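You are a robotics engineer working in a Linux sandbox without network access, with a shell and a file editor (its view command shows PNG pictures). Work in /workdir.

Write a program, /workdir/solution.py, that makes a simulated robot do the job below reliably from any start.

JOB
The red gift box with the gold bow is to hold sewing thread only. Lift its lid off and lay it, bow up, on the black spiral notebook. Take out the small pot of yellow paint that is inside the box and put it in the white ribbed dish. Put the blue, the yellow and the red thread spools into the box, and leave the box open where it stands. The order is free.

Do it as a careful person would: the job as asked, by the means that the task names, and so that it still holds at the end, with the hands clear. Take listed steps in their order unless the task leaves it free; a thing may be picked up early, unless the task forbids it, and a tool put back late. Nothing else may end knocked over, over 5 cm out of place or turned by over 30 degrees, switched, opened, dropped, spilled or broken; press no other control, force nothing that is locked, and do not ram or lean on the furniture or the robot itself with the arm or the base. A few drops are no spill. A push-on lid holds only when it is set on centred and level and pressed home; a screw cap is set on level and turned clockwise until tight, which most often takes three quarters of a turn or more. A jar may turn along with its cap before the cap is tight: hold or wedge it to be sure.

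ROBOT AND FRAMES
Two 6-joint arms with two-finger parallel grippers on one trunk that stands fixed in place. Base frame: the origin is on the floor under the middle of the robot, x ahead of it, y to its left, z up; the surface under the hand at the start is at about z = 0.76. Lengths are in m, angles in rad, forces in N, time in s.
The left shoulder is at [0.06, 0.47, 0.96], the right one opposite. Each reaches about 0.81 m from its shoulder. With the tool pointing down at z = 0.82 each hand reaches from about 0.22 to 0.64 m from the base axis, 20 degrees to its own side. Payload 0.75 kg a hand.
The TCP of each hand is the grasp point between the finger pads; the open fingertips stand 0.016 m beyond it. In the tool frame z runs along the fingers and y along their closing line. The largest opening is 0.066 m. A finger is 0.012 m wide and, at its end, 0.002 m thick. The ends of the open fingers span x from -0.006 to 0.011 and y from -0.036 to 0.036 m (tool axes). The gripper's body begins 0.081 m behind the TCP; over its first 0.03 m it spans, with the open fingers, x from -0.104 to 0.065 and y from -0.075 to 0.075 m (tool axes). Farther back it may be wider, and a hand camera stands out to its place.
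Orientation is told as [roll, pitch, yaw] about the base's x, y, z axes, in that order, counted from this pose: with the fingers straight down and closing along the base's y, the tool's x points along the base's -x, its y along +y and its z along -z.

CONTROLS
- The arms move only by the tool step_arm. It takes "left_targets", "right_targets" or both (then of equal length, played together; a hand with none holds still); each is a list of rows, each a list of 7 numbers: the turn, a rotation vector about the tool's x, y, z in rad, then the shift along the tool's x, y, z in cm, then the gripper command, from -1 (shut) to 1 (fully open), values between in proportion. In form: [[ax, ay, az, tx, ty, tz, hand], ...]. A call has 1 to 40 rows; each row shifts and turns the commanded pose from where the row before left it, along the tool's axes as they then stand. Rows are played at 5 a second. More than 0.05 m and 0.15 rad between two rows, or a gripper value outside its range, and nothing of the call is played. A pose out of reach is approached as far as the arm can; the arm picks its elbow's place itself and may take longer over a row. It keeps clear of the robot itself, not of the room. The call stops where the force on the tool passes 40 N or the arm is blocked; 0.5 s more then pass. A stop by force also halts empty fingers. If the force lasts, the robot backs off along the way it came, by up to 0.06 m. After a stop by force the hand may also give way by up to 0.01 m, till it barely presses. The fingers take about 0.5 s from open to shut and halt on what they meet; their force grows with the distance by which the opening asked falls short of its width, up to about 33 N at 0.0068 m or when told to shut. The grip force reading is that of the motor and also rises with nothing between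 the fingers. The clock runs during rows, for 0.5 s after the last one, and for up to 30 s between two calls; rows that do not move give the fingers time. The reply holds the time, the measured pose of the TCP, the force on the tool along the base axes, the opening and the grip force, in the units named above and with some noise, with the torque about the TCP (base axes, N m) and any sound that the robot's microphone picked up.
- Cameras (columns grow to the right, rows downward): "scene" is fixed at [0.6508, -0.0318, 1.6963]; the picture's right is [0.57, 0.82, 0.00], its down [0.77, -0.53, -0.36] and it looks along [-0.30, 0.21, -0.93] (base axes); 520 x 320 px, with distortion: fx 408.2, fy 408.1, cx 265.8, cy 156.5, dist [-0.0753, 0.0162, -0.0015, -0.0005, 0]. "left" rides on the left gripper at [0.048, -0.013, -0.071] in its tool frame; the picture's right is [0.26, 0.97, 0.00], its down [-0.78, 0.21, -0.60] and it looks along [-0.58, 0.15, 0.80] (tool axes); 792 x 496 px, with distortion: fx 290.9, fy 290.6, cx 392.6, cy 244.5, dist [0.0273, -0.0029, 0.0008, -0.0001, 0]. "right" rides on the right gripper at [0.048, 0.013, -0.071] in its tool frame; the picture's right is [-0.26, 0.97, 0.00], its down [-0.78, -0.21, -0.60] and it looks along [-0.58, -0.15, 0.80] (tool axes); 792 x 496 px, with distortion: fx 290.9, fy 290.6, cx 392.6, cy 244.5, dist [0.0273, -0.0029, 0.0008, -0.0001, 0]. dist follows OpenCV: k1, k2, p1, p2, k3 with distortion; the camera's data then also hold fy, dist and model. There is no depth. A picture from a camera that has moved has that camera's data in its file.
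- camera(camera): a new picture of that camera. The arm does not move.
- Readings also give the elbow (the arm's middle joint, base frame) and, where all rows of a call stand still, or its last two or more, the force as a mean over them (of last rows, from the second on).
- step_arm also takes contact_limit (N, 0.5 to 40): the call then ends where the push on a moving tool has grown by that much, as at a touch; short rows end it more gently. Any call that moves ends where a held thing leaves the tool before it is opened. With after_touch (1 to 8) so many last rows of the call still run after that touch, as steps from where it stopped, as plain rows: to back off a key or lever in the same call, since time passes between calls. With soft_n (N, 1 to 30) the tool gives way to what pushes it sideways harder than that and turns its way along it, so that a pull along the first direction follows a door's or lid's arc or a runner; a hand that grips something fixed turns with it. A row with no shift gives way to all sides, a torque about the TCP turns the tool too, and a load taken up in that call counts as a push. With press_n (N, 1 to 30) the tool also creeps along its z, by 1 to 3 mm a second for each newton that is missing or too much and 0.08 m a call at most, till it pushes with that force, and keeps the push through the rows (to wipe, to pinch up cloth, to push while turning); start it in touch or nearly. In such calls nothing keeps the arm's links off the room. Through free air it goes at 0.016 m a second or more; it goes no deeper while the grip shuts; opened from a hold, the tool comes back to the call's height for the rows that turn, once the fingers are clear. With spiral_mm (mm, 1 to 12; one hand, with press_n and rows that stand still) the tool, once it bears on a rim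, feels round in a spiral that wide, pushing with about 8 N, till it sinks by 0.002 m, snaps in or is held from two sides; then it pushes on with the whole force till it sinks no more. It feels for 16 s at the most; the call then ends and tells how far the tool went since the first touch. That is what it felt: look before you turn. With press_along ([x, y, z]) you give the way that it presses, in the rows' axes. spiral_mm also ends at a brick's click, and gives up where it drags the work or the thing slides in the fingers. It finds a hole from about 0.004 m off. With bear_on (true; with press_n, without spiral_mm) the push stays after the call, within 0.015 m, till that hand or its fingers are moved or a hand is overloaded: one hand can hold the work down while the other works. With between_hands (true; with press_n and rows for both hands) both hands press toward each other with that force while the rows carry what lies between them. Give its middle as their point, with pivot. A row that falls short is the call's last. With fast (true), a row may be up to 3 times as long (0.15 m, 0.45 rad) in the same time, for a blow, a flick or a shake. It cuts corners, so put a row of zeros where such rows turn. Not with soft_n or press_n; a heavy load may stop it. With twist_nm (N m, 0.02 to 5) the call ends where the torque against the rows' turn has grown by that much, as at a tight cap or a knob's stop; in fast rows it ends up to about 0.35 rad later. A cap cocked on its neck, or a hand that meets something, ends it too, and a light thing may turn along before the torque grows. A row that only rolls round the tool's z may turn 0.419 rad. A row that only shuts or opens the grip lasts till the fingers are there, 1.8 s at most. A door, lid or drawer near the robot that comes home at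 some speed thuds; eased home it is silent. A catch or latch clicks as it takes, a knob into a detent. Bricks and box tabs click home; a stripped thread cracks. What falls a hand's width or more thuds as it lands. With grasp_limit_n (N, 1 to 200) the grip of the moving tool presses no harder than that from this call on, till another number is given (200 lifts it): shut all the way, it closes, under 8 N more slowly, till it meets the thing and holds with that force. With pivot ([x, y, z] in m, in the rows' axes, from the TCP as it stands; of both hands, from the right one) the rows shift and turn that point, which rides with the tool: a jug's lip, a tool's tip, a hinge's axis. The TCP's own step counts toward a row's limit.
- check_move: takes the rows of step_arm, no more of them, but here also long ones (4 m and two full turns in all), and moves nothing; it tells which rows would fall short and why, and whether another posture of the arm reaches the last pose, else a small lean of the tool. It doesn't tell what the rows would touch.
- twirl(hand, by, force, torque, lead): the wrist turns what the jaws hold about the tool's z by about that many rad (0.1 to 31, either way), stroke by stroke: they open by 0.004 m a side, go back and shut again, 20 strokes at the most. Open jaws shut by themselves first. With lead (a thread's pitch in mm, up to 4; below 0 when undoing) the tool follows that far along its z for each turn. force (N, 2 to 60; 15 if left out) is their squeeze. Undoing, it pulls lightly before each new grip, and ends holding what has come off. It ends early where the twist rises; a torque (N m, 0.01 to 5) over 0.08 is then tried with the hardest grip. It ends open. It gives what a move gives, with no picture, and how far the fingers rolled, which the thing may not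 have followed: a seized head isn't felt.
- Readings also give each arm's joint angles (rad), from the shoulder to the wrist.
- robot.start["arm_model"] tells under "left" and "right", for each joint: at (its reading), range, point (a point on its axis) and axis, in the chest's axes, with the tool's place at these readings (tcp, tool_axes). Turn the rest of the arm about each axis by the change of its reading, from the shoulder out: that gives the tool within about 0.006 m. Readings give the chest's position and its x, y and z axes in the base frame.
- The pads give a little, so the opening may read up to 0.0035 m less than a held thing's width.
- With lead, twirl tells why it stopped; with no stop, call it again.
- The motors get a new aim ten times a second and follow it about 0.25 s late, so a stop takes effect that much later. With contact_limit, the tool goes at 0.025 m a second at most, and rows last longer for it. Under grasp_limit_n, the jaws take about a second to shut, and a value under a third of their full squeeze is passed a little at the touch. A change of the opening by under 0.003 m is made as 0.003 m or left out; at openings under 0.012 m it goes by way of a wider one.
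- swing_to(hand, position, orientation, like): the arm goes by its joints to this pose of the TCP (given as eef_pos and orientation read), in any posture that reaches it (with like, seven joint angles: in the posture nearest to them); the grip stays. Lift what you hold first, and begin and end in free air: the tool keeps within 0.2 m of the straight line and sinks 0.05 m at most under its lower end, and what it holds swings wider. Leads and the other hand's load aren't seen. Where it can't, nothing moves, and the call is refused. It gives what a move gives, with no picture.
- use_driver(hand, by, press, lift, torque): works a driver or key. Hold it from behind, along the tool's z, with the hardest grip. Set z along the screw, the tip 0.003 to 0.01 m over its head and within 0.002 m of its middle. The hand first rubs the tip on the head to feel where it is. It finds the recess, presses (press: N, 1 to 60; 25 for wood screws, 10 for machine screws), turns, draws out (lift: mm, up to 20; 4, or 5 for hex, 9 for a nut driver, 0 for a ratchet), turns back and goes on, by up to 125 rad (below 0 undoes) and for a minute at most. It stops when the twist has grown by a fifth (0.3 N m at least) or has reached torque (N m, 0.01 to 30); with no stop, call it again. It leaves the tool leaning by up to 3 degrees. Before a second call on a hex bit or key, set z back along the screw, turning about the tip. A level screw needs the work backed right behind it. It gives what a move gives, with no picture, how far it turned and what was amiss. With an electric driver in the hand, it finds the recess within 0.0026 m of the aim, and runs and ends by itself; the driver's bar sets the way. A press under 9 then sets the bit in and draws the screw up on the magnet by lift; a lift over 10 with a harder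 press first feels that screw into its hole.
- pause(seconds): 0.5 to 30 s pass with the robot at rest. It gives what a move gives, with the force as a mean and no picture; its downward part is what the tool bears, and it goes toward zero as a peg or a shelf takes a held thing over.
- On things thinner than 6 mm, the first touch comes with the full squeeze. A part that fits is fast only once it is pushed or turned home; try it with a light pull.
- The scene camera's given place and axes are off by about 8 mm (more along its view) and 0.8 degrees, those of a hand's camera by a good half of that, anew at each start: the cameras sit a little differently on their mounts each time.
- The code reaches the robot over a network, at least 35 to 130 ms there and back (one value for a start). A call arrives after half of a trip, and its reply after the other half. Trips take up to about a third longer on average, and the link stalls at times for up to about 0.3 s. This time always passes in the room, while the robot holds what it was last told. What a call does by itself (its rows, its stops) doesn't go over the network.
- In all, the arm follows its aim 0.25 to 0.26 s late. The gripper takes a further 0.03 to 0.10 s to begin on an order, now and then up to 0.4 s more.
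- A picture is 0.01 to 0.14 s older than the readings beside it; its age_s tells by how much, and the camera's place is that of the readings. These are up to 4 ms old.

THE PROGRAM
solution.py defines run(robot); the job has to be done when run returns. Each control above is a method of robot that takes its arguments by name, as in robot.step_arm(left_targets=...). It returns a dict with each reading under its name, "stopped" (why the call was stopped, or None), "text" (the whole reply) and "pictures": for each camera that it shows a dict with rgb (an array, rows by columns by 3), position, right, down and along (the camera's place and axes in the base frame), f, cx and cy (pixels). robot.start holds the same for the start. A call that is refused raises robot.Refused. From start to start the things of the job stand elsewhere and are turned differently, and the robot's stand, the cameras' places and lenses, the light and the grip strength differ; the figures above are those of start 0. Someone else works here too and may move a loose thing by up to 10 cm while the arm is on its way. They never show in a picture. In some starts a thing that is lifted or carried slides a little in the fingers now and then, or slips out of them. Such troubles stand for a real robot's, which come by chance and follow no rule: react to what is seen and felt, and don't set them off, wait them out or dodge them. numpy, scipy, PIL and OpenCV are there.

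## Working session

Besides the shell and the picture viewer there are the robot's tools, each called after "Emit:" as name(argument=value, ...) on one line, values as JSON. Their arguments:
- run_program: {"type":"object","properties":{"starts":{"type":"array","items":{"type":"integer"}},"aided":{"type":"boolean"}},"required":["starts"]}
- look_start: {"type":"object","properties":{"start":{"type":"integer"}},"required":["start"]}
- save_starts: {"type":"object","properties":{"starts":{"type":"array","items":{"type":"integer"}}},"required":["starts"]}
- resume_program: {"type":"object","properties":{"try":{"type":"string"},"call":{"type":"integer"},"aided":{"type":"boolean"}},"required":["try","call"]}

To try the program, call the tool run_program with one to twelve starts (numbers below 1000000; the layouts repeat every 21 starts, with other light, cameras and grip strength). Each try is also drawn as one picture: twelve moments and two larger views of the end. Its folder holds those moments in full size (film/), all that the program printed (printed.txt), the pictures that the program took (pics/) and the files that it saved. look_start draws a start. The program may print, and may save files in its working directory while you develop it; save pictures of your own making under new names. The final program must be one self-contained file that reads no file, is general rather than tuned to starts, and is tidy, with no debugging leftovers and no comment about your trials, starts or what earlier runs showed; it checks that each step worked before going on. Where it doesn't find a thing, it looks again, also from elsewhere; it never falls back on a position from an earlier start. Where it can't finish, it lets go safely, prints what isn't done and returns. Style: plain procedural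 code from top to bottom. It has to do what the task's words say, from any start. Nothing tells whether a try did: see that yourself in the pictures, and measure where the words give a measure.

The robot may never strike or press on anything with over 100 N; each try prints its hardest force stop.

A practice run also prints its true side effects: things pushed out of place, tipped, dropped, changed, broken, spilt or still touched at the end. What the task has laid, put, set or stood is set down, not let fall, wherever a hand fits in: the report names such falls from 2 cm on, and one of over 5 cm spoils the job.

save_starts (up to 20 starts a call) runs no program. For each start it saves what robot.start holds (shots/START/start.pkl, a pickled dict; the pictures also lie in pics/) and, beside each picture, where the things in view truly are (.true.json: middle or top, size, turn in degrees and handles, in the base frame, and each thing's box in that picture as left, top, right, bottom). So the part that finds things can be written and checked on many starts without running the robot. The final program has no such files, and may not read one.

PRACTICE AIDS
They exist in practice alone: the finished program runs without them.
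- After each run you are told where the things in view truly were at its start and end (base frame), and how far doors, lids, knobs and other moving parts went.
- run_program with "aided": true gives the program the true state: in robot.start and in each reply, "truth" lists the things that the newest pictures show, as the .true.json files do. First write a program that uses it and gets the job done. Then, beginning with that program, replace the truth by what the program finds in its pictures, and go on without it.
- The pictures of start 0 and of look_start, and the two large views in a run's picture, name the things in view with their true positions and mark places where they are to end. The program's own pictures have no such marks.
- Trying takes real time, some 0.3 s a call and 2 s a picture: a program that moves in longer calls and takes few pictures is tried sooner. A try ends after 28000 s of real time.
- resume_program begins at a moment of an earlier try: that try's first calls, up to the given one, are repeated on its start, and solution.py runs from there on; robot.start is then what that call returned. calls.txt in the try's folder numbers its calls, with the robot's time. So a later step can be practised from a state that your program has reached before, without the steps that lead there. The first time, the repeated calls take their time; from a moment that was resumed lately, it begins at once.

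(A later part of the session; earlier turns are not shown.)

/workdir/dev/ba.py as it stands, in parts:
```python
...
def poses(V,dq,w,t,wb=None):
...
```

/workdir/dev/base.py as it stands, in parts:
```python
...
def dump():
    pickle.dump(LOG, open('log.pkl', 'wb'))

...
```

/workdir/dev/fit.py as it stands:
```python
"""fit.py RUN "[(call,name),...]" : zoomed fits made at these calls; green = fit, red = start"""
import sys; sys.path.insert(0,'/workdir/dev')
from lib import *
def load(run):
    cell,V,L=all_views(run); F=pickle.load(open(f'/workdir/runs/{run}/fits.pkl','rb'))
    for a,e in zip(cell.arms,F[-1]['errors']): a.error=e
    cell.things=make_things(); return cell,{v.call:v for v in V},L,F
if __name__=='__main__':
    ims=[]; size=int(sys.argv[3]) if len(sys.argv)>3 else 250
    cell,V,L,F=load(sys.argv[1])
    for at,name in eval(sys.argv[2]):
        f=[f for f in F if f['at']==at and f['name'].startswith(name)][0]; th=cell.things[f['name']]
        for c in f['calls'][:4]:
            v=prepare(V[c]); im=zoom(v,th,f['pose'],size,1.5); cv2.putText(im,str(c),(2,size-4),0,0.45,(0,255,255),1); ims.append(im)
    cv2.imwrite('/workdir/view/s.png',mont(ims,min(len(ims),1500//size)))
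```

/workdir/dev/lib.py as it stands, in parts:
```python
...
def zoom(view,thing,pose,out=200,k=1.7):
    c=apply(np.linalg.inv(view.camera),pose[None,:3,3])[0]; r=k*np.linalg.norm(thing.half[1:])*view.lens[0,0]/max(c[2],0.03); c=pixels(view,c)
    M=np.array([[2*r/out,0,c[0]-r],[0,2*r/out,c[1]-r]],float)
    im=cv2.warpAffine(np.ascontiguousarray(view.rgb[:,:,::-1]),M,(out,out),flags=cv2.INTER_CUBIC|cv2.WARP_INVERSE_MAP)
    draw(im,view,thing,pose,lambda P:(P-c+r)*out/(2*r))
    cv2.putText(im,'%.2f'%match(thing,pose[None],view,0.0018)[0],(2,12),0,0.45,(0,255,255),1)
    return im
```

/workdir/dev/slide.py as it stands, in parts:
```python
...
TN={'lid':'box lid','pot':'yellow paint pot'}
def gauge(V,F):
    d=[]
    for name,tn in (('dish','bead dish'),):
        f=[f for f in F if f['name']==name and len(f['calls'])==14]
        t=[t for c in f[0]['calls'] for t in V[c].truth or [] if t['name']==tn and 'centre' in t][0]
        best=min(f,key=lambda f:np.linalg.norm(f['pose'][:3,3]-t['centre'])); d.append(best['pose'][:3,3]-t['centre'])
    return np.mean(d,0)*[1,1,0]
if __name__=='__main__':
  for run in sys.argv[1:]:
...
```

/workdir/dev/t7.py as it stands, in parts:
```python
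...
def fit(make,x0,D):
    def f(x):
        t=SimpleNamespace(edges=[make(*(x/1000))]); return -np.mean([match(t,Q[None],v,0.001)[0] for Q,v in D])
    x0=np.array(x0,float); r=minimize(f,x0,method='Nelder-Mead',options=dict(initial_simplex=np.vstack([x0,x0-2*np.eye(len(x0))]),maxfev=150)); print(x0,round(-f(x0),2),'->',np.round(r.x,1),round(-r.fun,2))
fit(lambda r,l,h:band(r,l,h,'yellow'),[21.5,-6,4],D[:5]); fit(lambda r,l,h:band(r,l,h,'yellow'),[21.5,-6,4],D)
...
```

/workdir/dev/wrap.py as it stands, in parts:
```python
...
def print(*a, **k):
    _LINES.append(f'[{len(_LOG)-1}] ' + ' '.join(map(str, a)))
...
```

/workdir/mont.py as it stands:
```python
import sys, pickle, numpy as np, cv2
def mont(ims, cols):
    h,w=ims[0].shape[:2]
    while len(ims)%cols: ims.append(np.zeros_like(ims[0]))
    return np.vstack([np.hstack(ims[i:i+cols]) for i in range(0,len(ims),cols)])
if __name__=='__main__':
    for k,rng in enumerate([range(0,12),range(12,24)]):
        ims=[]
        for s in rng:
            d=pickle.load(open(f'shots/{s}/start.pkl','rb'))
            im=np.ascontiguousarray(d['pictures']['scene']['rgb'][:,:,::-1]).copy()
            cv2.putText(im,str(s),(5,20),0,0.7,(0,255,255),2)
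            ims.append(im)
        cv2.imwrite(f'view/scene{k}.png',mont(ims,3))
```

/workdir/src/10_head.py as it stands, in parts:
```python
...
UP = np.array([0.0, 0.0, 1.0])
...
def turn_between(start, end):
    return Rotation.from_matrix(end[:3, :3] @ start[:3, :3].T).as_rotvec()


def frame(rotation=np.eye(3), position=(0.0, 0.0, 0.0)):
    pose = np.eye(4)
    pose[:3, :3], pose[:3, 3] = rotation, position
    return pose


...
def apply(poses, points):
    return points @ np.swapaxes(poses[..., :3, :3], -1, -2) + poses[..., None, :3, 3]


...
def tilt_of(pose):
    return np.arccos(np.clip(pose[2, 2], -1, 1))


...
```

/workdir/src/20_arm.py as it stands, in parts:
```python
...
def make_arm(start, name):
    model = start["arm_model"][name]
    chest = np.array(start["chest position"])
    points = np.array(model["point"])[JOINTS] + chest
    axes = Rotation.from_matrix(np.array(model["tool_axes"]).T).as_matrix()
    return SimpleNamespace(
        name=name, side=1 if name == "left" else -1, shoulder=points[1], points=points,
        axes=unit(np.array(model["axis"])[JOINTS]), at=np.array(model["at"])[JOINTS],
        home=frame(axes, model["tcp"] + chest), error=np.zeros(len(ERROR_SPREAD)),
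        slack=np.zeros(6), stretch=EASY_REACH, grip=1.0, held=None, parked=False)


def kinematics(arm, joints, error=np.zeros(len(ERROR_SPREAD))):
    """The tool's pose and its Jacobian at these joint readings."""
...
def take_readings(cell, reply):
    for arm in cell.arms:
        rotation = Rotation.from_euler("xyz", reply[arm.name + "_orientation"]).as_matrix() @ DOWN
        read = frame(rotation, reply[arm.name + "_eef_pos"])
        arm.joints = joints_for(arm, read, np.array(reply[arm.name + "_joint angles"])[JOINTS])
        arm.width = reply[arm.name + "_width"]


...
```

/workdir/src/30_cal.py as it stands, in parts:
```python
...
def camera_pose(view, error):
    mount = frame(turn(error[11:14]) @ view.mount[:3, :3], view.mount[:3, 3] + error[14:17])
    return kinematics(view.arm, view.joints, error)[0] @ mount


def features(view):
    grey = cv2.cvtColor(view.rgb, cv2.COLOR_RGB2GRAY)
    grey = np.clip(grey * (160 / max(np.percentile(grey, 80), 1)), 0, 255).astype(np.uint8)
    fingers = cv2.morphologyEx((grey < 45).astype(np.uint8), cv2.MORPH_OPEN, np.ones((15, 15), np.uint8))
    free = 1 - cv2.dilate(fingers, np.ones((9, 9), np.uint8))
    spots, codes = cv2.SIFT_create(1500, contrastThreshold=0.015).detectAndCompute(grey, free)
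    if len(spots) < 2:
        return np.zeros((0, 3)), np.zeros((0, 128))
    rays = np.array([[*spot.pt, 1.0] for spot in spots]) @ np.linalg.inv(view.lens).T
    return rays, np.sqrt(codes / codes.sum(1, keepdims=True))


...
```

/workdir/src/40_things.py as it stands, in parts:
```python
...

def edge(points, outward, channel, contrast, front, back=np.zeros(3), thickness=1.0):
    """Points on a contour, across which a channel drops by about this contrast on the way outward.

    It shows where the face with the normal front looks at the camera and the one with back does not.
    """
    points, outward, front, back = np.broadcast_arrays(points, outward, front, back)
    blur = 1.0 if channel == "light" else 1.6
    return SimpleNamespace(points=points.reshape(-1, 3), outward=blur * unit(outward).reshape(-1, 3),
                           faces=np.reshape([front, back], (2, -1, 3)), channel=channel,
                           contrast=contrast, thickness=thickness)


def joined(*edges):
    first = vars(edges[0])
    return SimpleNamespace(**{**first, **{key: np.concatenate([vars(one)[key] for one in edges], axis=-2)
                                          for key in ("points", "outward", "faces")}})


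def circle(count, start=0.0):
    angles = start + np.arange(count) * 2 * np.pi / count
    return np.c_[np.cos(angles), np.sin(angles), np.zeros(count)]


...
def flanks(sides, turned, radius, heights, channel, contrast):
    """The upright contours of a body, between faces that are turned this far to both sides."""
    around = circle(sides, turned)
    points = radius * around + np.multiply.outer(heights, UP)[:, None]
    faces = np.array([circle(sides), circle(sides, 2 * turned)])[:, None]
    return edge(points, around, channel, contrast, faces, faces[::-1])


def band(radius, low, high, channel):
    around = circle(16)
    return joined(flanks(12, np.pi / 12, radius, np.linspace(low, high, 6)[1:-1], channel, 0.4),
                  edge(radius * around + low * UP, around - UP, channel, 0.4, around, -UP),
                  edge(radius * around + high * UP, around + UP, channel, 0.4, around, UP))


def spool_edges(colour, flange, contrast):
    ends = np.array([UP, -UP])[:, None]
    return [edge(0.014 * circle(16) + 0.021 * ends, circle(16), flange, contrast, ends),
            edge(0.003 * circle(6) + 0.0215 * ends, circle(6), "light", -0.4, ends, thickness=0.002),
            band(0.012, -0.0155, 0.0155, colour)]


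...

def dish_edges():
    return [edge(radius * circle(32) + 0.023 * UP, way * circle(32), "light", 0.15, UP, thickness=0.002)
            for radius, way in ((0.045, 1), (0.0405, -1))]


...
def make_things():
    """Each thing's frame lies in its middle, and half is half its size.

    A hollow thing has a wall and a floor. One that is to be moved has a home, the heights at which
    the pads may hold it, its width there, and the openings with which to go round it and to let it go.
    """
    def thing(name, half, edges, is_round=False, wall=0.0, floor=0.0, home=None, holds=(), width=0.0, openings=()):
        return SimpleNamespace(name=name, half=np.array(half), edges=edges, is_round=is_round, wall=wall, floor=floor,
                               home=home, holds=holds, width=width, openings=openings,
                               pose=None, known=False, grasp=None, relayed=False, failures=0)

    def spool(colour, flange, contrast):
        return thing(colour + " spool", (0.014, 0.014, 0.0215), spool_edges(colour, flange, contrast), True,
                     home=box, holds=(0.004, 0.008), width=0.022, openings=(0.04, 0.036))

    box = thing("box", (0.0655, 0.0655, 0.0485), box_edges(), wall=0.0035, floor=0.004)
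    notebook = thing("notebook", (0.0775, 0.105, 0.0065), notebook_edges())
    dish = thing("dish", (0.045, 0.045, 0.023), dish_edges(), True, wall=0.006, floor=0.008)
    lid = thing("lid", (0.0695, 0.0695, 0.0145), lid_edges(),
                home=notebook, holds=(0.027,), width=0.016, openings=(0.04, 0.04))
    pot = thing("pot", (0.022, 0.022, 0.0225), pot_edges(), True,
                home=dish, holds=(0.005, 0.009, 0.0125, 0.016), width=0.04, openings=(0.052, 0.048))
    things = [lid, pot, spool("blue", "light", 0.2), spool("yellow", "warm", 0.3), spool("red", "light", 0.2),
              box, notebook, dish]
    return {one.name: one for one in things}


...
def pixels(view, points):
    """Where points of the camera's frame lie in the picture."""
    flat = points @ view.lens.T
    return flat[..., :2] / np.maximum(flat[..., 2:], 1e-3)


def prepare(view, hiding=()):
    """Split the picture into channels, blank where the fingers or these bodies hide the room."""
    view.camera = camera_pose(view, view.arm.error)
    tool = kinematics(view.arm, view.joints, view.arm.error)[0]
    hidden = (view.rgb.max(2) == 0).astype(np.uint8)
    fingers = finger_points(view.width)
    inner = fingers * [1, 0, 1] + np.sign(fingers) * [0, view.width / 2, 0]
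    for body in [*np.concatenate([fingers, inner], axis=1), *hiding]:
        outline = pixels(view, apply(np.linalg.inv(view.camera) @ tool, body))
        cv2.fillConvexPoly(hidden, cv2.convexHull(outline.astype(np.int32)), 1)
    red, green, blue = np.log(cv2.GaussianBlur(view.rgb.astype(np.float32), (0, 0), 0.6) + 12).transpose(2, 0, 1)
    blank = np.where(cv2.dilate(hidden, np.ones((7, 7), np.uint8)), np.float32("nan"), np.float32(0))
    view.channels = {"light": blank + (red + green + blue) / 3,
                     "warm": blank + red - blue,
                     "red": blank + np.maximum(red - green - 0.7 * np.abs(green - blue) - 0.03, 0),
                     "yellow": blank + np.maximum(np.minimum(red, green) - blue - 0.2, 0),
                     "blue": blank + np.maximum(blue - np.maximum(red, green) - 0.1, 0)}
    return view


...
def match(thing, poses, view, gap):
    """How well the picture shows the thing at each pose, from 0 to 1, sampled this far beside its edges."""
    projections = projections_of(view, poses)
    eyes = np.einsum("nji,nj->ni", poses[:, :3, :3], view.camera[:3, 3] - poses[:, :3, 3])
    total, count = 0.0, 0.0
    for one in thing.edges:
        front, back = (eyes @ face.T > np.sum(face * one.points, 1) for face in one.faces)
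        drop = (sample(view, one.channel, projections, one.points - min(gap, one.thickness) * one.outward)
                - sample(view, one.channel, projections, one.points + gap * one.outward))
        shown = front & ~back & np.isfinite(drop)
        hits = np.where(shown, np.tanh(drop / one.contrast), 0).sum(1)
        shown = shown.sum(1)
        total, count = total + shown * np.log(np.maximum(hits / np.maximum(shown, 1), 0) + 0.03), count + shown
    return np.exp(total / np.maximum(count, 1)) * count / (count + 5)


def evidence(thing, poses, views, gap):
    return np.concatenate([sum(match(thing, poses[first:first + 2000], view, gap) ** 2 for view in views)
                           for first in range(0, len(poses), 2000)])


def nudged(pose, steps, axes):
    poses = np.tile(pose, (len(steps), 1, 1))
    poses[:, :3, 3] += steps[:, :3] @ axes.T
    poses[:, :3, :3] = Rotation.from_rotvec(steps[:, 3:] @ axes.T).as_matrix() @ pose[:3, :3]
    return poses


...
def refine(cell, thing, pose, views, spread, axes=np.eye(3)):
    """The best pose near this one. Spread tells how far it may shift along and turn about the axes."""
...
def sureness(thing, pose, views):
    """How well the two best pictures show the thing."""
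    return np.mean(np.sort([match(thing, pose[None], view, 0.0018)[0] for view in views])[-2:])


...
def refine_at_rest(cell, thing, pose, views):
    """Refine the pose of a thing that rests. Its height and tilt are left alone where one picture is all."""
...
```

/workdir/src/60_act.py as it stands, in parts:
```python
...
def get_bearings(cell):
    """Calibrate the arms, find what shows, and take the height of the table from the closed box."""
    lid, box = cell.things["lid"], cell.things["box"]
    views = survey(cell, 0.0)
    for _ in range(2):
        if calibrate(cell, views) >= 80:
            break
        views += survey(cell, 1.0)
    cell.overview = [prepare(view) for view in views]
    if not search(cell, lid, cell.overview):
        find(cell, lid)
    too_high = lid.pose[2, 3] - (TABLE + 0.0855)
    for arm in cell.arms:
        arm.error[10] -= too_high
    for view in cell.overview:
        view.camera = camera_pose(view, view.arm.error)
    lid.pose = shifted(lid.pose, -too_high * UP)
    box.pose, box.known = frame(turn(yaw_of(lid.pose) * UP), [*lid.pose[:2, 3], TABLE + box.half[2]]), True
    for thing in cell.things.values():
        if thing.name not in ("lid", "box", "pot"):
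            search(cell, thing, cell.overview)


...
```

View /workdir/view/s.png

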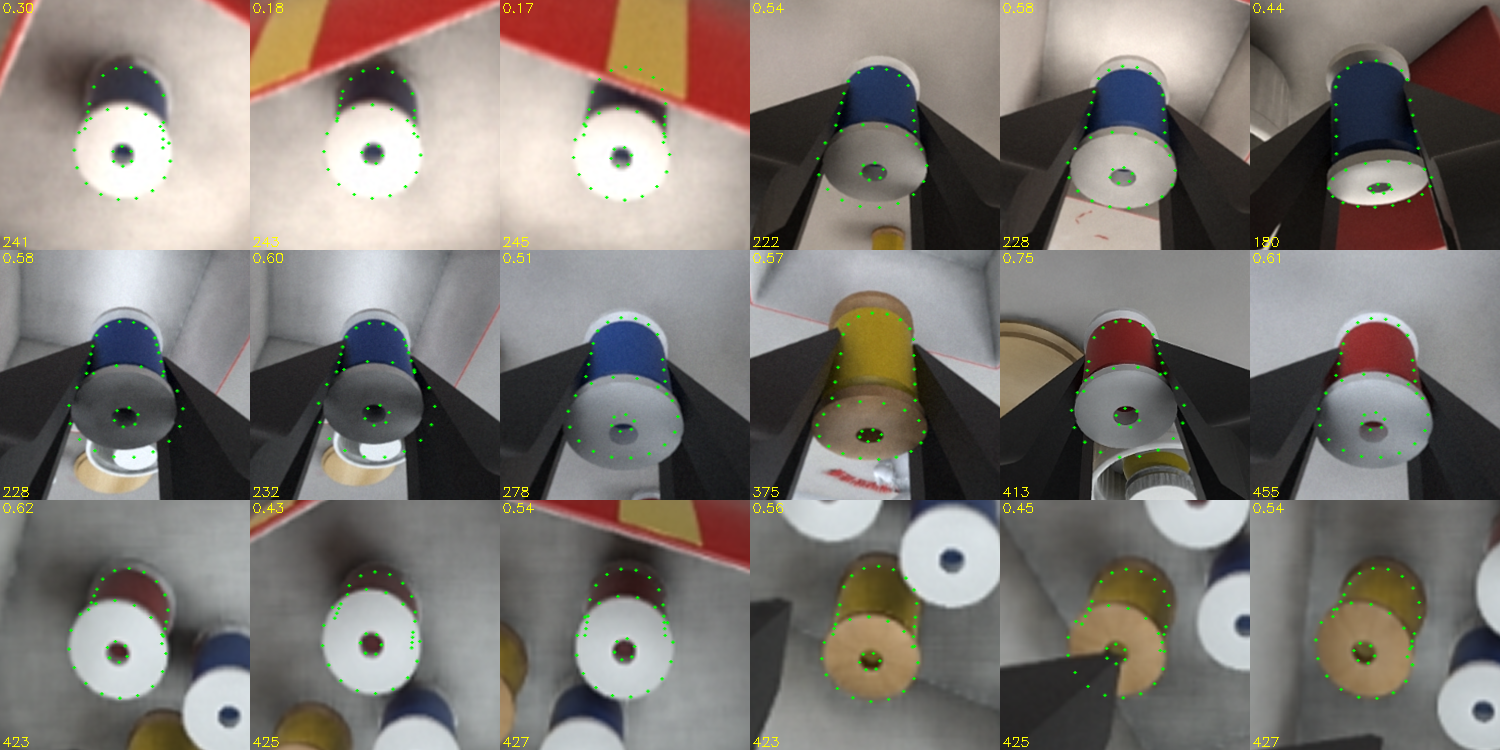

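```bash
cd /workdir && cat > dev/mkset.py <<'EOF'
"""Collect crops of round things with their true poses."""
import sys; sys.path.insert(0,'/workdir/dev')
from slide import *
for run in sys.argv[1:]:
    cell,V,L,F=load(run); g=gauge(V,F); out=[]
    cast={}
    for a in cell.arms:
        px=np.concatenate([v.rgb[::8,::8].reshape(-1,3) for v in list(V.values())[:14] if v.arm is a]).astype(float); px=px[(px.min(1)>70)&(px.max(1)<250)]
        lg=np.log(px); cast[a.name]=np.median(lg-lg.mean(1,keepdims=True),0)
    print(run,g,cast)
    cols={}
    for n in ('blue spool','yellow spool','red spool'):
        fs=[f for f in F if f['name']==n and f['at']<=31]; th=cell.things[n]; vs=[prepare(V[c]) for c in fs[0]['calls']]
        cols[n]=max(fs,key=lambda f:evidence(th,f['pose'][None],vs,0.0018)[0])['pose'][:3,3]-g
    for v in V.values(): v.channels=None
    seen=set()
    for f in F:
        if not cell.things[f['name']].is_round or f['name']=='dish' or len(f['calls'])>3: continue
        for c in f['calls']:
            if (c,f['name']) in seen: continue
            v=V[c]; tn=TN.get(f['name'],'thread spool'); ts=[t for t in v.truth or [] if t['name']==tn and 'centre' in t]
            if not ts: continue
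            t=min(ts,key=lambda t:np.linalg.norm(np.array(t['centre'])+g-f['start'][:3,3])); p=np.array(t['centre'])+g+[0,0,0.0015*(f['name']=='pot')+0.0005]
            if np.linalg.norm(p-f['start'][:3,3])>0.025: continue
            seen.add((c,f['name']))
            cam=camera_pose(v,v.arm.error); q=apply(np.linalg.inv(cam),p[None])[0]; u=pixels(v,q); r=int(0.055*290/q[2])
            x0,y0=max(int(u[0])-r,0),max(int(u[1])-r,0); lens=v.lens.copy(); lens[:2,2]-=[x0,y0]
            rgb=v.rgb[y0:int(u[1])+r,x0:int(u[0])+r].copy()
            if min(rgb.shape[:2])<20: continue
            out.append(dict(run=run,call=c,name=f['name'],kind='held' if f['held'] else 'glance' if len(f['calls'])==1 else 'round',group=f['at'],rgb=rgb,lens=lens,joints=v.joints,width=v.width,mount=v.mount,arm=SimpleNamespace(**{**vars(v.arm),'cast':cast[v.arm.name]}),true=p,tilt=t.get('tilt',0),start=f['start']))
    pickle.dump(out,open(f'/workdir/dev/set_{run}.pkl','wb')); print(len(out))
EOF
python dev/mkset.py 011_start0 011_start1 011_start3 011_start5 011_start9 011_start17; python - <<'EOF'
import pickle,numpy as np
S=pickle.load(open('/workdir/dev/set_011_start3.pkl','rb'))
for s in S:
    if s['call'] in (241,243):
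        h,w=s['rgb'].shape[:2]; print(s['rgb'].shape); print(s['rgb'][h//2-28:h//2+6:3,w//2].tolist())
EOF
```

```text
011_start0 [-0.0012 -0.0028  0.    ] {'left': array([-0.007 ,  0.0081,  0.    ]), 'right': array([-0.1011,  0.0253,  0.0768])}
73
011_start1 [0.0064 0.0011 0.    ] {'left': array([ 0.0304,  0.009 , -0.0394]), 'right': array([ 0.052 ,  0.0008, -0.0518])}
31
011_start3 [-0.0016  0.0042 -0.    ] {'left': array([ 0.067 , -0.0003, -0.0671]), 'right': array([ 0.0647,  0.0048, -0.0689])}
41
011_start5 [-0.006  -0.0037  0.    ] {'left': array([ 0.0046,  0.0128, -0.0175]), 'right': array([ 0.0024,  0.0163, -0.018 ])}
58
011_start9 [ 0.0007 -0.0059 -0.    ] {'left': array([-0.0173, -0.002 ,  0.0196]), 'right': array([ 0.0027,  0.0019, -0.0028])}
87
011_start17 [0.0052 0.0075 0.    ] {'left': array([-0.0059,  0.0168, -0.0111]), 'right': array([ 0.0266,  0.0067, -0.0325])}
65
(116, 116, 3)
[[169, 160, 152], [151, 143, 135], [107, 96, 89], [76, 70, 73], [55, 55, 66], [53, 52, 67], [53, 55, 68], [122, 113, 115], [255, 251, 242], [255, 254, 249], [254, 254, 252], [255, 254, 254]]
(118, 118, 3)
[[191, 66, 59], [193, 141, 135], [77, 57, 52], [47, 36, 40], [43, 33, 42], [45, 35, 43], [54, 41, 45], [214, 196, 189], [243, 232, 220], [252, 244, 235], [255, 254, 247], [234, 232, 233]]
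```

```bash
cd /workdir && cat > dev/st.py <<'EOF'
import sys; sys.path.insert(0,'/workdir/dev')
from lib import *
def load_set(pat='*'):
    S=[]
    for f in sorted(glob.glob(f'/workdir/dev/set_{pat}.pkl')):
        for s in pickle.load(open(f,'rb')):
            v=SimpleNamespace(**s); v.arm.held=None; S.append(v)
    return S
cell=SimpleNamespace(random=np.random.default_rng(0),things=make_things())
EOF
cat > dev/t8.py <<'EOF'
from st import *
S=load_set(); pick=[('011_start0',350),('011_start0',394),('011_start9',278),('011_start5',244),('011_start0',223),('011_start0',95),('011_start5',122),('011_start17',95)]
ims=[]
for r,c in pick:
    v=[s for s in S if s.run==r and s.call==c][0]; prepare(v); th=cell.things[v.name]; e=th.edges; th.edges=e
    P=frame(position=v.true); cc=apply(np.linalg.inv(v.camera),P[None,:3,3])[0]; rr=1.3*np.linalg.norm(th.half[1:])*290/cc[2]; cc=pixels(v,cc); out=375
    M=np.array([[2*rr/out,0,cc[0]-rr],[0,2*rr/out,cc[1]-rr]],float)
    ims.append(cv2.warpAffine(np.ascontiguousarray(v.rgb[:,:,::-1]),M,(out,out),flags=cv2.INTER_CUBIC|cv2.WARP_INVERSE_MAP))
cv2.imwrite('/workdir/view/s.png',mont(ims,4))
EOF
cd dev && python t8.py
```

```text
(no output)
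```

View /workdir/view/s.png

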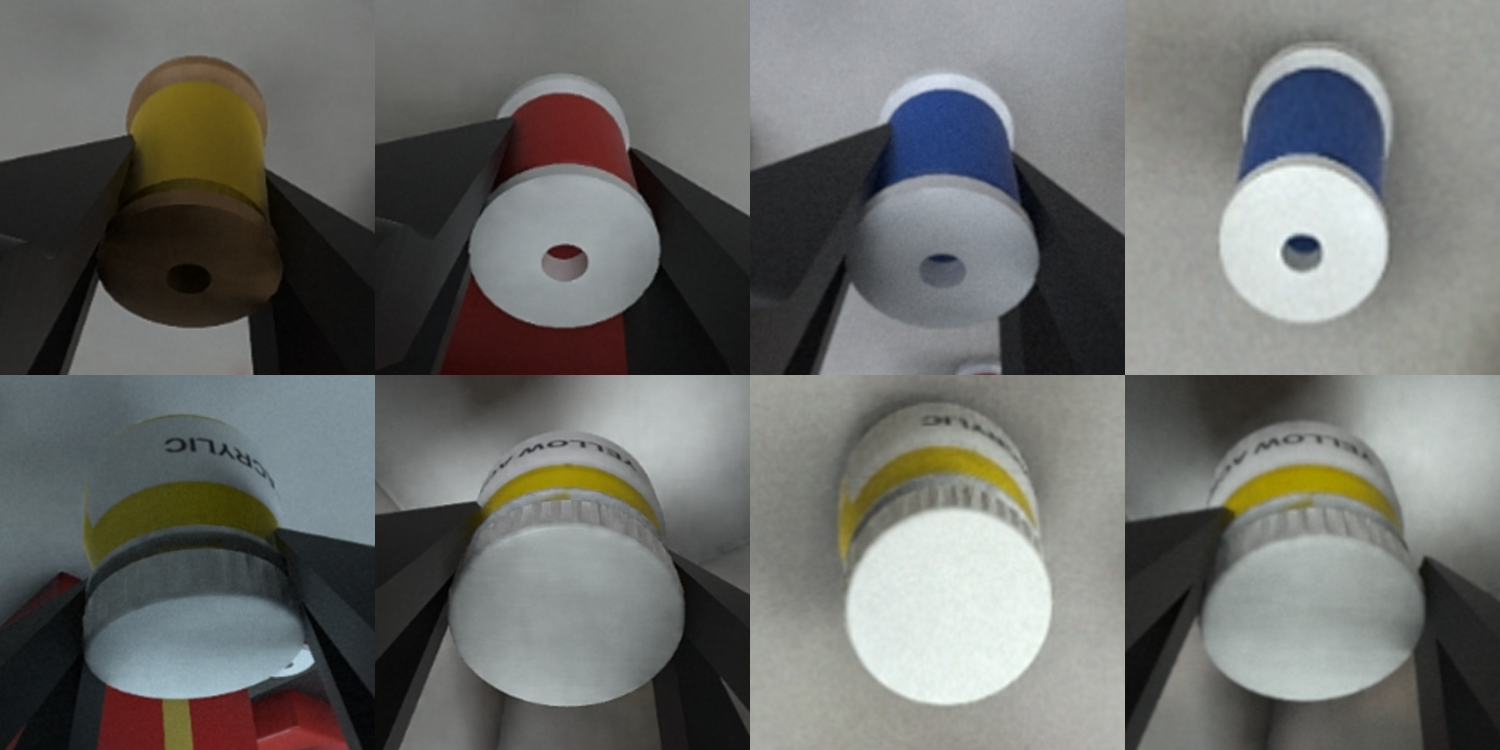

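```bash
cd /workdir && python - <<'EOF'
def sub(path, old, new):
    s = open(path).read()
    assert s.count(old) == 1, (path, old, s.count(old))
    open(path, 'w').write(s.replace(old, new))
T='src/40_things.py'
sub(T,'''def edge(points, outward, channel, contrast, front, back=np.zeros(3), thickness=1.0):
    """Points on a contour, across which a channel drops by about this contrast on the way outward.

    It shows where the face with the normal front looks at the camera and the one with back does not.
    """''','''def edge(points, outward, channel, contrast, front, back=np.zeros(3), thickness=1.0, reverse=-1.0):
    """Points on a contour, across which a channel drops by about this contrast on the way outward.

    It shows where the face with the normal front looks at the camera and the one with back does not.
    Reverse tells how much a rise counts, as where a white thing lies in the hand's shadow.
    """''')
sub(T,'contrast=contrast, thickness=thickness)','contrast=contrast, thickness=thickness, reverse=reverse)')
sub(T,'''        hits = np.where(shown, np.tanh(drop / one.contrast), 0).sum(1)
''','''        hits = np.tanh(drop / one.contrast)
        hits = np.where(shown, np.maximum(hits, -one.reverse * hits), 0).sum(1)
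''')
sub(T,'''    red, green, blue = np.log(cv2.GaussianBlur(view.rgb.astype(np.float32), (0, 0), 0.6) + 12).transpose(2, 0, 1)
''','''    balanced = cv2.GaussianBlur((view.rgb / np.exp(view.arm.cast)).astype(np.float32), (0, 0), 0.6)
    red, green, blue = np.log(balanced + 12).transpose(2, 0, 1)
''')
sub('src/20_arm.py','slack=np.zeros(6), stretch','cast=np.zeros(3), slack=np.zeros(6), stretch')
sub('src/30_cal.py','''def features(view):''','''def colour_cast(views):
    """The tint that the mostly grey room has in these pictures, as logarithms."""
    colours = np.concatenate([view.rgb[::8, ::8].reshape(-1, 3) for view in views]).astype(float)
    colours = np.log(colours[(colours.min(1) > 50) & (colours.max(1) < 250)])
    return np.median(colours - colours.mean(1, keepdims=True), axis=0)


def features(view):''')
sub('src/60_act.py','''    cell.overview = [prepare(view) for view in views]
    if not search''','''    for arm in cell.arms:
        arm.cast = colour_cast([view for view in views if view.arm is arm])
    cell.overview = [prepare(view) for view in views]
    if not search''')
EOF
cat > dev/t9.py <<'EOF'
from st import *
from scipy.optimize import minimize
S=[prepare(v) for v in load_set() if v.kind=='glance']
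def fit(make,x0,D,label):
    def f(x):
        t=SimpleNamespace(edges=[make(*(x/1000))]); return -np.mean([match(t,Q[None],v,0.0005)[0] for Q,v in D])
    x0=np.array(x0,float); r=minimize(f,x0,method='Nelder-Mead',options=dict(initial_simplex=np.vstack([x0,x0-1.2*np.eye(len(x0))]),maxfev=120)); print(label,x0,round(-f(x0),2),'->',np.round(r.x,1),round(-r.fun,2))
a=circle(32)
for name,ch in (('blue spool','blue'),('red spool','red'),('yellow spool','yellow'),('pot','yellow')):
    th=cell.things[name]; D=[]
    top=SimpleNamespace(half=th.half,edges=[edge((0.0205 if name=='pot' else 0.014)*a+(0.022 if name=='pot' else 0.0215)*UP,a,'light' if name!='yellow spool' else 'warm',0.25,UP)])
    for v in S:
        if v.name==name:
            Q=refine(cell,top,frame(position=[*v.start[:2,3],v.true[2]]),[v],np.array([.0015,.0015,.0015,0,0,0]))
            if match(top,Q[None],v,0.001)[0]>0.55: D.append((Q,v))
    print(name,len(D),'dz',np.round(1000*np.mean([Q[2,3]-v.true[2] for Q,v in D]),1))
    if name=='pot':
        fit(lambda r,z:edge(r*a+z*UP,UP-a,ch,0.6,UP,0.4*UP-a),[21,7],D,' upper')
        fit(lambda r,z:edge(r*a+z*UP,a-UP,ch,0.6,UP,0.4*UP-a),[21,-3.5],D,' lower')
        fit(lambda z:edge(0.0205*a+z*UP,a-UP,'light',0.3,UP,0.4*UP-a,reverse=1),[13],D,' cap lower')
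        fit(lambda r:flanks(24,np.pi/24,r,[-0.002,0.001,0.004],ch,0.6),[21],D,' flank')
    else:
        fit(lambda z:edge(0.014*a+z*UP,UP-a,ch,0.6,UP,0.4*UP-a),[18.5],D,' upper')
        fit(lambda r,z:edge(r*a+z*UP,a-UP,ch,0.6,UP,0.4*UP-a),[12,-15.5],D,' lower')
        fit(lambda r:flanks(24,np.pi/24,r,[-0.012,-0.006,0.0],ch,0.6),[12],D,' flank')
        fit(lambda r:edge(r*a+0.0215*UP,a,'light',-0.3,UP),[3.3],D,' hole')
EOF
cd dev && python t9.py
```

```text
blue spool 22 dz -0.3
 upper [18.5] 0.15 -> [18.3] 0.15
 lower [ 12.  -15.5] 0.01 -> [  9.3 -17.5] 0.1
 flank [12.] 0.14 -> [12.1] 0.14
 hole [3.3] 0.65 -> [2.1] 0.7
red spool 10 dz -0.4
 upper [18.5] 0.06 -> [19.] 0.07
 lower [ 12.  -15.5] 0.0 -> [ 12.  -15.5] 0.0
 flank [12.] 0.14 -> [12.4] 0.17
 hole [3.3] 0.67 -> [2.2] 0.74
yellow spool 6 dz -2.5
 upper [18.5] 0.13 -> [15.9] 0.29
 lower [ 12.  -15.5] 0.14 -> [ 13.7 -13.2] 0.18
 flank [12.] 0.22 -> [12.8] 0.3
 hole [3.3] 0.71 -> [3.3] 0.71
pot 35 dz -0.3
 upper [21.  7.] 0.31 -> [21.1  7.8] 0.33
 lower [21.  -3.5] 0.17 -> [20.2 -4. ] 0.2
 cap lower [13.] 0.21 -> [11.9] 0.26
 flank [21.] 0.08 -> [21.4] 0.09
```

```bash
cd /workdir/dev && cat > t10.py <<'EOF'
from st import *
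S=[v for v in load_set() if v.kind=='glance']
a=circle(32); ims=[]
for name,ch in (('blue spool','blue'),('red spool','red'),('yellow spool','yellow'),('pot','yellow')):
    th=cell.things[name]
    top=SimpleNamespace(half=th.half,edges=[edge((0.0205 if name=='pot' else 0.014)*a+(0.022 if name=='pot' else 0.0215)*UP,a,'light' if name!='yellow spool' else 'warm',0.25,UP)])
    vs=[v for v in S if v.name==name]
    for v in vs[::max(1,len(vs)//4)][:4]:
        prepare(v); Q=refine(cell,top,frame(position=[*v.start[:2,3],v.true[2]]),[v],np.array([.0015,.0015,.0003,0,0,0]))
        E=[edge(0.021*a+0.0078*UP,UP-a,ch,0.6,UP,0.4*UP-a),edge(0.0205*a-0.004*UP,UP-a,ch,0.6,UP,0.4*UP-a)] if name=='pot' else [edge(0.014*a+0.0185*UP,UP-a,ch,0.6,UP,0.4*UP-a),edge(0.012*a-0.0155*UP,UP-a,ch,0.6,UP,0.4*UP-a)]
        ims.append(zoom(v,SimpleNamespace(half=th.half,edges=top.edges+E),Q,240,1.2))
cv2.imwrite('/workdir/view/s.png',mont(ims,6))
EOF
python t10.py
```

```text
(no output)
```

View /workdir/view/s.png

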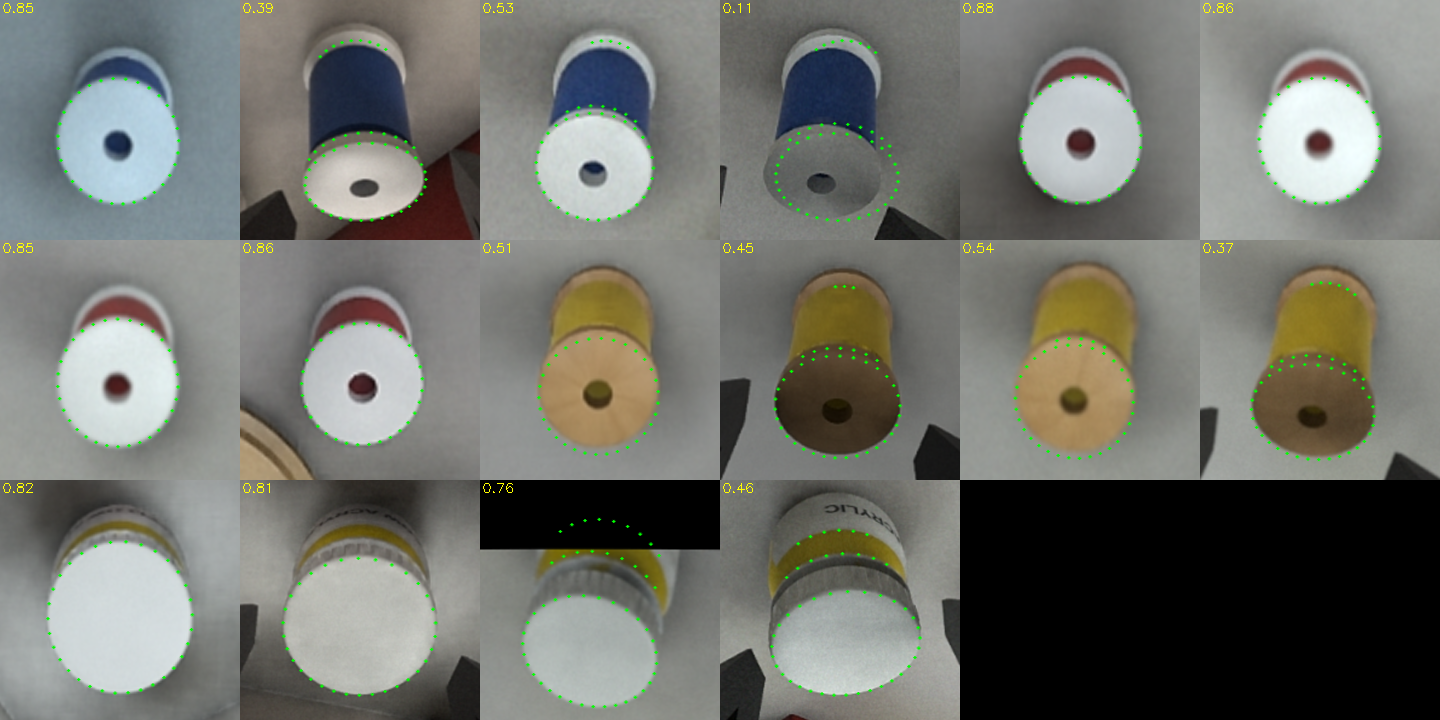

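```bash
cd /workdir && python - <<'EOF'
T='src/40_things.py'
s=open(T).read()
i=s.index('def band('); j=s.index('def dish_edges')
s=s[:i]+'''def spool_edges(colour, flange, flange_thickness):
    around, ends = circle(20), np.array([UP, -UP])[:, None]
    near_side = around - 0.15 * ends
    return [edge(0.014 * around + 0.0213 * ends, around, flange, 0.15, ends, near_side, reverse=REV),
            edge(0.003 * circle(8) + 0.0215 * ends, circle(8), "light", -0.2, ends, thickness=0.002),
            joined(flanks(12, np.pi / 12, 0.0122, [-0.009, -0.003, 0.003, 0.009], colour, 0.3),
                   edge(0.014 * around + (0.0215 - flange_thickness) * ends, ends - around, colour, 0.3, ends, -near_side),
                   edge(0.012 * around - 0.0155 * ends, around - ends, colour, 0.3, near_side, -ends))]


def pot_edges():
    around = circle(24)
    near_side = around - 0.15 * UP
    return [edge(0.0205 * circle(32) + 0.022 * UP, circle(32), "light", 0.15, UP, reverse=REV),
            joined(flanks(12, np.pi / 12, 0.0213, [-0.001, 0.002, 0.005], "yellow", 0.4),
                   edge(0.021 * around + 0.0078 * UP, UP - around, "yellow", 0.4, near_side),
                   edge(0.021 * around[::2] - 0.0035 * UP, around[::2] - UP, "yellow", 0.4, near_side[::2]))]


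'''+s[j:]
s=s.replace('''    def spool(colour, flange, contrast):
        return thing(colour + " spool", (0.014, 0.014, 0.0215), spool_edges(colour, flange, contrast), True,''','''    def spool(colour, *flange):
        return thing(colour + " spool", (0.014, 0.014, 0.0215), spool_edges(colour, *flange), True,''')
s=s.replace('spool("blue", "light", 0.2), spool("yellow", "warm", 0.3), spool("red", "light", 0.2),','spool("blue", "light", 0.0028), spool("yellow", "warm", 0.0045), spool("red", "light", 0.0028),')
s=s.replace('def edge(','REV = 0.6\ndef edge(')
open(T,'w').write(s)
EOF
cat > dev/ev.py <<'EOF'
from st import *
import lib, collections
def evaluate(S,kinds=('glance','round'),show=0):
    cell.things=lib.make_things(); R=collections.defaultdict(list); bad=[]
    G=collections.defaultdict(list)
    for v in S:
        if v.kind in kinds: G[(v.run,v.group,v.name,v.kind)].append(v)
    for (run,g,name,kind),vs in G.items():
        th=cell.things[name]; v=vs[0]
        if v.tilt>3: continue
        st=frame(position=v.true+[*(0.002*cell.random.standard_normal(2)),0])
        P=lib.refine_at_rest(cell,th,st,vs); s=lib.sureness(th,P,vs); e=1000*(P[:3,3]-v.true)
        R[(name,kind)].append([s,*e]); bad.append((s,run,g,name,P,vs))
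    for k,r in sorted(R.items()):
        r=np.array(r); print(k,len(r),'sure',np.round(np.percentile(r[:,0],[0,10,50]),2),'xy err',np.round(np.percentile(np.hypot(r[:,1],r[:,2]),[50,90,100]),1),'dz',np.round(np.percentile(r[:,3],[0,50,100]),1))
    bad.sort(key=lambda b:b[0]); ims=[]
    for s,run,g,name,P,vs in bad[:show]:
        im=zoom(vs[0],cell.things[name],P,240,1.3); cv2.putText(im,f'{run[4:]} {g} {s:.2f}',(2,236),0,0.45,(0,255,255),1); ims.append(im)
    if ims: cv2.imwrite('/workdir/view/s.png',mont(ims,6))
if __name__=='__main__':
    S=[prepare(v) for v in load_set()]; evaluate(S,show=18)
EOF
cd dev && time python ev.py
```

```text
('blue spool', 'glance') 30 sure [0.54 0.56 0.6 ] xy err [1.3 2.  2.8] dz [-0.6 -0.1  0.2]
('blue spool', 'round') 21 sure [0.   0.17 0.59] xy err [0.6 2.7 4.3] dz [-3.2 -1.9  1.5]
('pot', 'glance') 36 sure [0.4  0.52 0.73] xy err [0.9 2.2 3.2] dz [-0.5 -0.1  0.3]
('pot', 'round') 29 sure [0.6  0.63 0.67] xy err [0.8 1.6 3.5] dz [-2.2 -0.6  1.2]
('red spool', 'glance') 10 sure [0.6  0.64 0.66] xy err [1.5 2.5 2.8] dz [-0.3 -0.   0.1]
('red spool', 'round') 8 sure [0.51 0.6  0.66] xy err [0.8 3.1 3.3] dz [-2.3 -1.5  0.2]
('yellow spool', 'glance') 6 sure [0.74 0.76 0.78] xy err [1.1 1.4 1.5] dz [-0.1 -0.   0. ]
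('yellow spool', 'round') 6 sure [0.71 0.71 0.73] xy err [1.3 1.8 1.9] dz [-1.2 -0.6  0.7]
real	0m11.439s
user	0m19.753s
sys	0m0.659s
```

View /workdir/view/s.png

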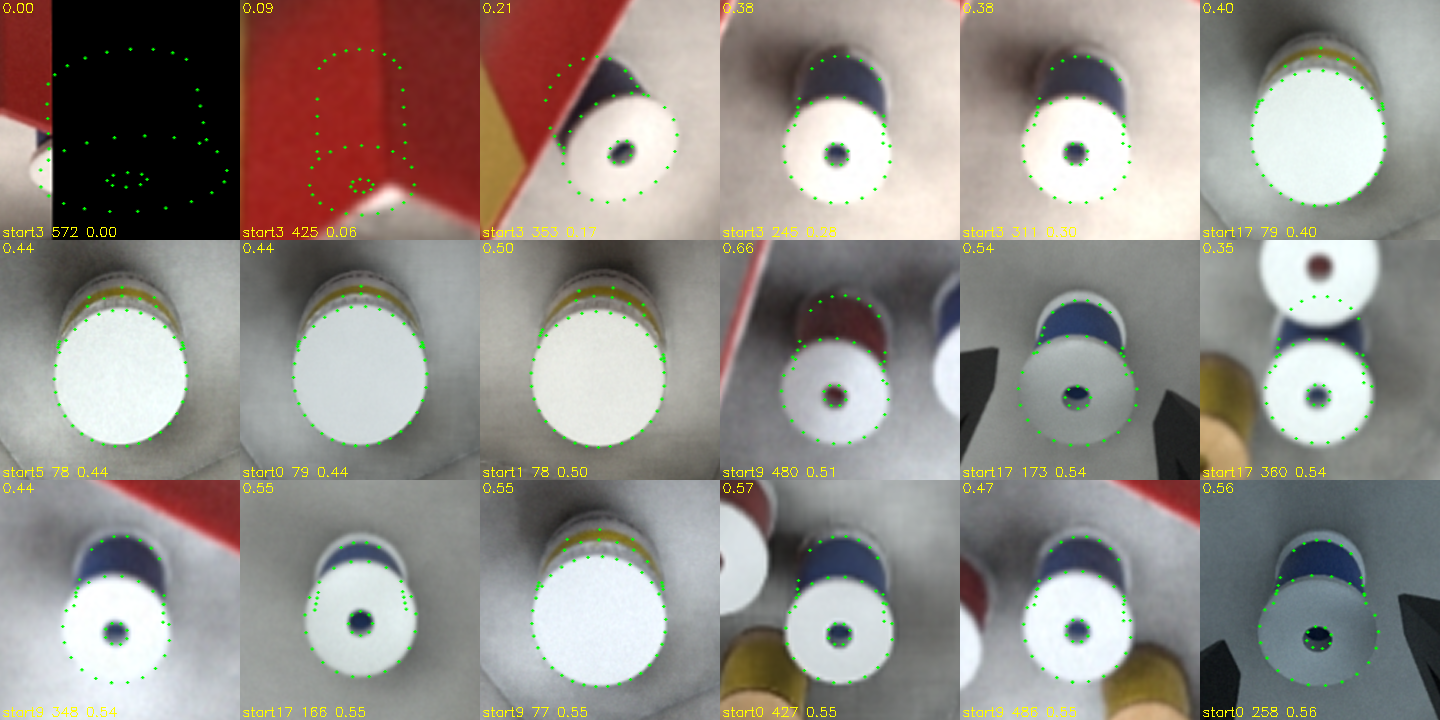

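```bash
cd /workdir && python - <<'EOF'
T='src/40_things.py'
s=open(T).read()
s=s.replace('np.maximum(blue - np.maximum(red, green) - 0.1, 0)','1.5 * np.maximum(blue - np.maximum(red - 0.15, green) - 0.05, 0)')
open(T,'w').write(s)
EOF
cat > dev/evh.py <<'EOF'
from st import *
import lib, collections
def held_fit(th,v,before,tool):
    return lib.refine(cell,th,before,[v],np.array([0.003,0.0005,0.006,0.01,0.1,0.01]),tool[:3,:3])
if __name__=='__main__':
    S=[prepare(v) for v in load_set() if v.kind=='held']; ims=[]; cell.things=make_things()
    for v in S:
        th=cell.things[v.name]; tool=kinematics(v.arm,v.joints,v.arm.error)[0]; Ps=[]
        for k in range(3):
            st=v.start if k==0 else nudged(Ps[0],np.array([[0.002,0,0.008,0,0.12,0]])*cell.random.choice([-1,1],(1,6)),tool[:3,:3])[0]
            Ps.append(held_fit(th,v,st,tool))
        loc=lambda p:np.round(1000*tool[:3,:3].T@(p-tool[:3,3]),1)
        d=[np.linalg.norm((P-Ps[0])[:3,3]) for P in Ps[1:]]; r=[np.degrees(np.linalg.norm(turn_between(P,Ps[0]))) for P in Ps[1:]]
        e=loc(Ps[0][:3,3])-loc(v.true); t=np.degrees(tilt_of(Ps[0])); t=min(t,180-t)
        flag=np.abs(e).max()>3.5 or abs(t-v.tilt)>4.5 or max(d)>0.003 or max(r)>4
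        if flag:
            print(v.run[4:],v.call,v.name,'err',e,'tilt %.0f/%d'%(t,v.tilt),'restart',np.round(1000*np.array(d),1),np.round(r),'sure',np.round([sureness(th,P,[v]) for P in Ps],2))
            im=zoom(v,th,Ps[0],240,1.3); cv2.putText(im,f'{v.run[4:]} {v.call}',(2,236),0,0.45,(0,255,255),1); ims.append(im)
    print(len(ims),'of',len(S)); cv2.imwrite('/workdir/view/s.png',mont(ims[:24],6))
EOF
cd dev && python ev.py | head -2; python evh.py
```

```text
('blue spool', 'glance') 30 sure [0.6  0.63 0.67] xy err [1.6 2.1 2.8] dz [-0.5 -0.1  0.2]
('blue spool', 'round') 21 sure [0.   0.23 0.68] xy err [0.7 1.7 4.3] dz [-3.  -1.8  0.2]
start0 101 pot err [ 2.2  0.2 -4. ] tilt 19/2 restart [2.2 1.6] [9. 7.] sure [0.57 0.45 0.49]
start0 139 pot err [-1.2  0.1  0.9] tilt 1/4 restart [3.1 0.6] [2. 1.] sure [0.69 0.75 0.71]
start0 185 pot err [-4.5 -0.5  3.5] tilt 8/11 restart [0.8 2.2] [1. 3.] sure [0.78 0.79 0.79]
start0 404 red spool err [-0.7  0.8  0.9] tilt 0/1 restart [3.1 0.1] [2. 0.] sure [0.84 0.83 0.83]
start1 94 pot err [-1.   0.3 -1.1] tilt 16/2 restart [1.2 1.3] [5. 5.] sure [0.76 0.7  0.7 ]
start1 100 pot err [-0.1 -0.1 -1.2] tilt 24/2 restart [ 0.7 15.7] [0. 4.] sure [0.5  0.52 0.47]
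start17 95 pot err [-3.2  2.1  3.8] tilt 0/10 restart [0.5 1. ] [0. 2.] sure [0.77 0.78 0.78]
start17 101 pot err [-5.5  1.8  4.7] tilt 5/8 restart [1.1 7.5] [ 1. 17.] sure [0.57 0.56 0.51]
start17 140 pot err [-4.3 -1.5  4.5] tilt 1/0 restart [1.2 1.1] [0. 0.] sure [0.67 0.64 0.69]
start17 146 pot err [-2.   0.6  1. ] tilt 1/2 restart [1. 3.] [1. 1.] sure [0.66 0.66 0.64]
start17 181 blue spool err [-1.1 -2.1 -0.3] tilt 2/1 restart [14.2  0.4] [8. 0.] sure [0.75 0.7  0.75]
start17 189 blue spool err [ 1.  -1.   2.5] tilt 5/4 restart [2.  5.2] [2. 5.] sure [0.74 0.74 0.79]
start17 283 red spool err [-0.3  1.1  3.9] tilt 0/4 restart [0.6 0.7] [1. 0.] sure [0.79 0.8  0.82]
start17 291 red spool err [-0.2  0.7 -3.5] tilt 10/4 restart [0.2 4.6] [0. 1.] sure [0.79 0.79 0.79]
start17 331 red spool err [-3.6 -1.1  7.5] tilt 1/1 restart [1.3 2. ] [1. 1.] sure [0.73 0.73 0.73]
start17 337 red spool err [-2.1 -1.5  7.8] tilt 1/3 restart [2.  0.9] [1. 1.] sure [0.76 0.77 0.76]
start3 102 pot err [-0.9 -0.4 13. ] tilt 14/8 restart [2.6 0.3] [1. 0.] sure [0.52 0.54 0.52]
start3 180 blue spool err [ 3.8  1.1 -3.3] tilt 4/1 restart [0.6 1.9] [1. 1.] sure [0.66 0.72 0.72]
start3 182 blue spool err [ 4.1 -0.5 -4. ] tilt 4/1 restart [1.1 0.8] [1. 1.] sure [0.66 0.68 0.7 ]
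start3 222 blue spool err [ 0.1 -0.5 -0.3] tilt 1/0 restart [3.4 0.3] [0. 1.] sure [0.76 0.75 0.75]
start5 95 pot err [-4.2  0.9  3.7] tilt 7/1 restart [4.8 1.4] [11.  2.] sure [0.73 0.75 0.73]
start5 101 pot err [1.  0.7 1.2] tilt 2/1 restart [1.7 3.5] [17.  2.] sure [0.55 0.58 0.57]
start5 139 pot err [-2.   0.6  1.4] tilt 9/11 restart [5.5 1.7] [2. 1.] sure [0.72 0.7  0.73]
start5 179 pot err [ 0.3  0.7 -2.3] tilt 9/9 restart [0.7 4.9] [1. 1.] sure [0.69 0.75 0.7 ]
start5 222 pot err [-2.9  1.   1.7] tilt 1/1 restart [15.4 14.3] [ 9. 10.] sure [0.6  0.65 0.63]
start9 92 pot err [-5.1  2.2  2.9] tilt 9/2 restart [0.4 0.4] [1. 1.] sure [0.75 0.74 0.74]
start9 98 pot err [-1.8  2.3  1.5] tilt 6/3 restart [1.  3.4] [1. 3.] sure [0.59 0.58 0.58]
start9 100 pot err [-0.4  2.2  1.4] tilt 16/5 restart [0.3 2.9] [0. 7.] sure [0.49 0.52 0.48]
start9 134 pot err [-5.   0.1  1.5] tilt 1/0 restart [0.7 7.1] [ 0. 16.] sure [0.83 0.84 0.73]
start9 222 blue spool err [-1.  2.  1.] tilt 1/1 restart [1.9 1.6] [2. 6.] sure [0.79 0.78 0.82]
start9 228 blue spool err [0.4 1.6 0.4] tilt 4/4 restart [3.9 3.8] [4. 3.] sure [0.77 0.77 0.77]
start9 232 blue spool err [ 3.8  1.2 -7. ] tilt 10/5 restart [0.2 1.5] [0. 1.] sure [0.79 0.8  0.79]
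start9 238 blue spool err [ 1.3  1.8 -1.3] tilt 1/1 restart [ 9.1 10.6] [6. 6.] sure [0.76 0.71 0.76]
start9 288 blue spool err [ 2.4  1.8 -4.2] tilt 4/3 restart [1.  2.2] [1. 3.] sure [0.75 0.7  0.7 ]
start9 331 blue spool err [-0.8  2.   2.8] tilt 5/6 restart [1.7 3.2] [1. 1.] sure [0.77 0.77 0.77]
start9 413 red spool err [ 1.5  1.9 -3.6] tilt 2/1 restart [0.6 0.6] [2. 2.] sure [0.8  0.81 0.8 ]
start9 415 red spool err [ 0.   0.9 -3.2] tilt 3/4 restart [0.4 2.4] [4. 5.] sure [0.82 0.81 0.83]
start9 461 red spool err [1.  0.3 1.7] tilt 4/4 restart [1.1 2.6] [1. 4.] sure [0.76 0.75 0.75]
38 of 83
```

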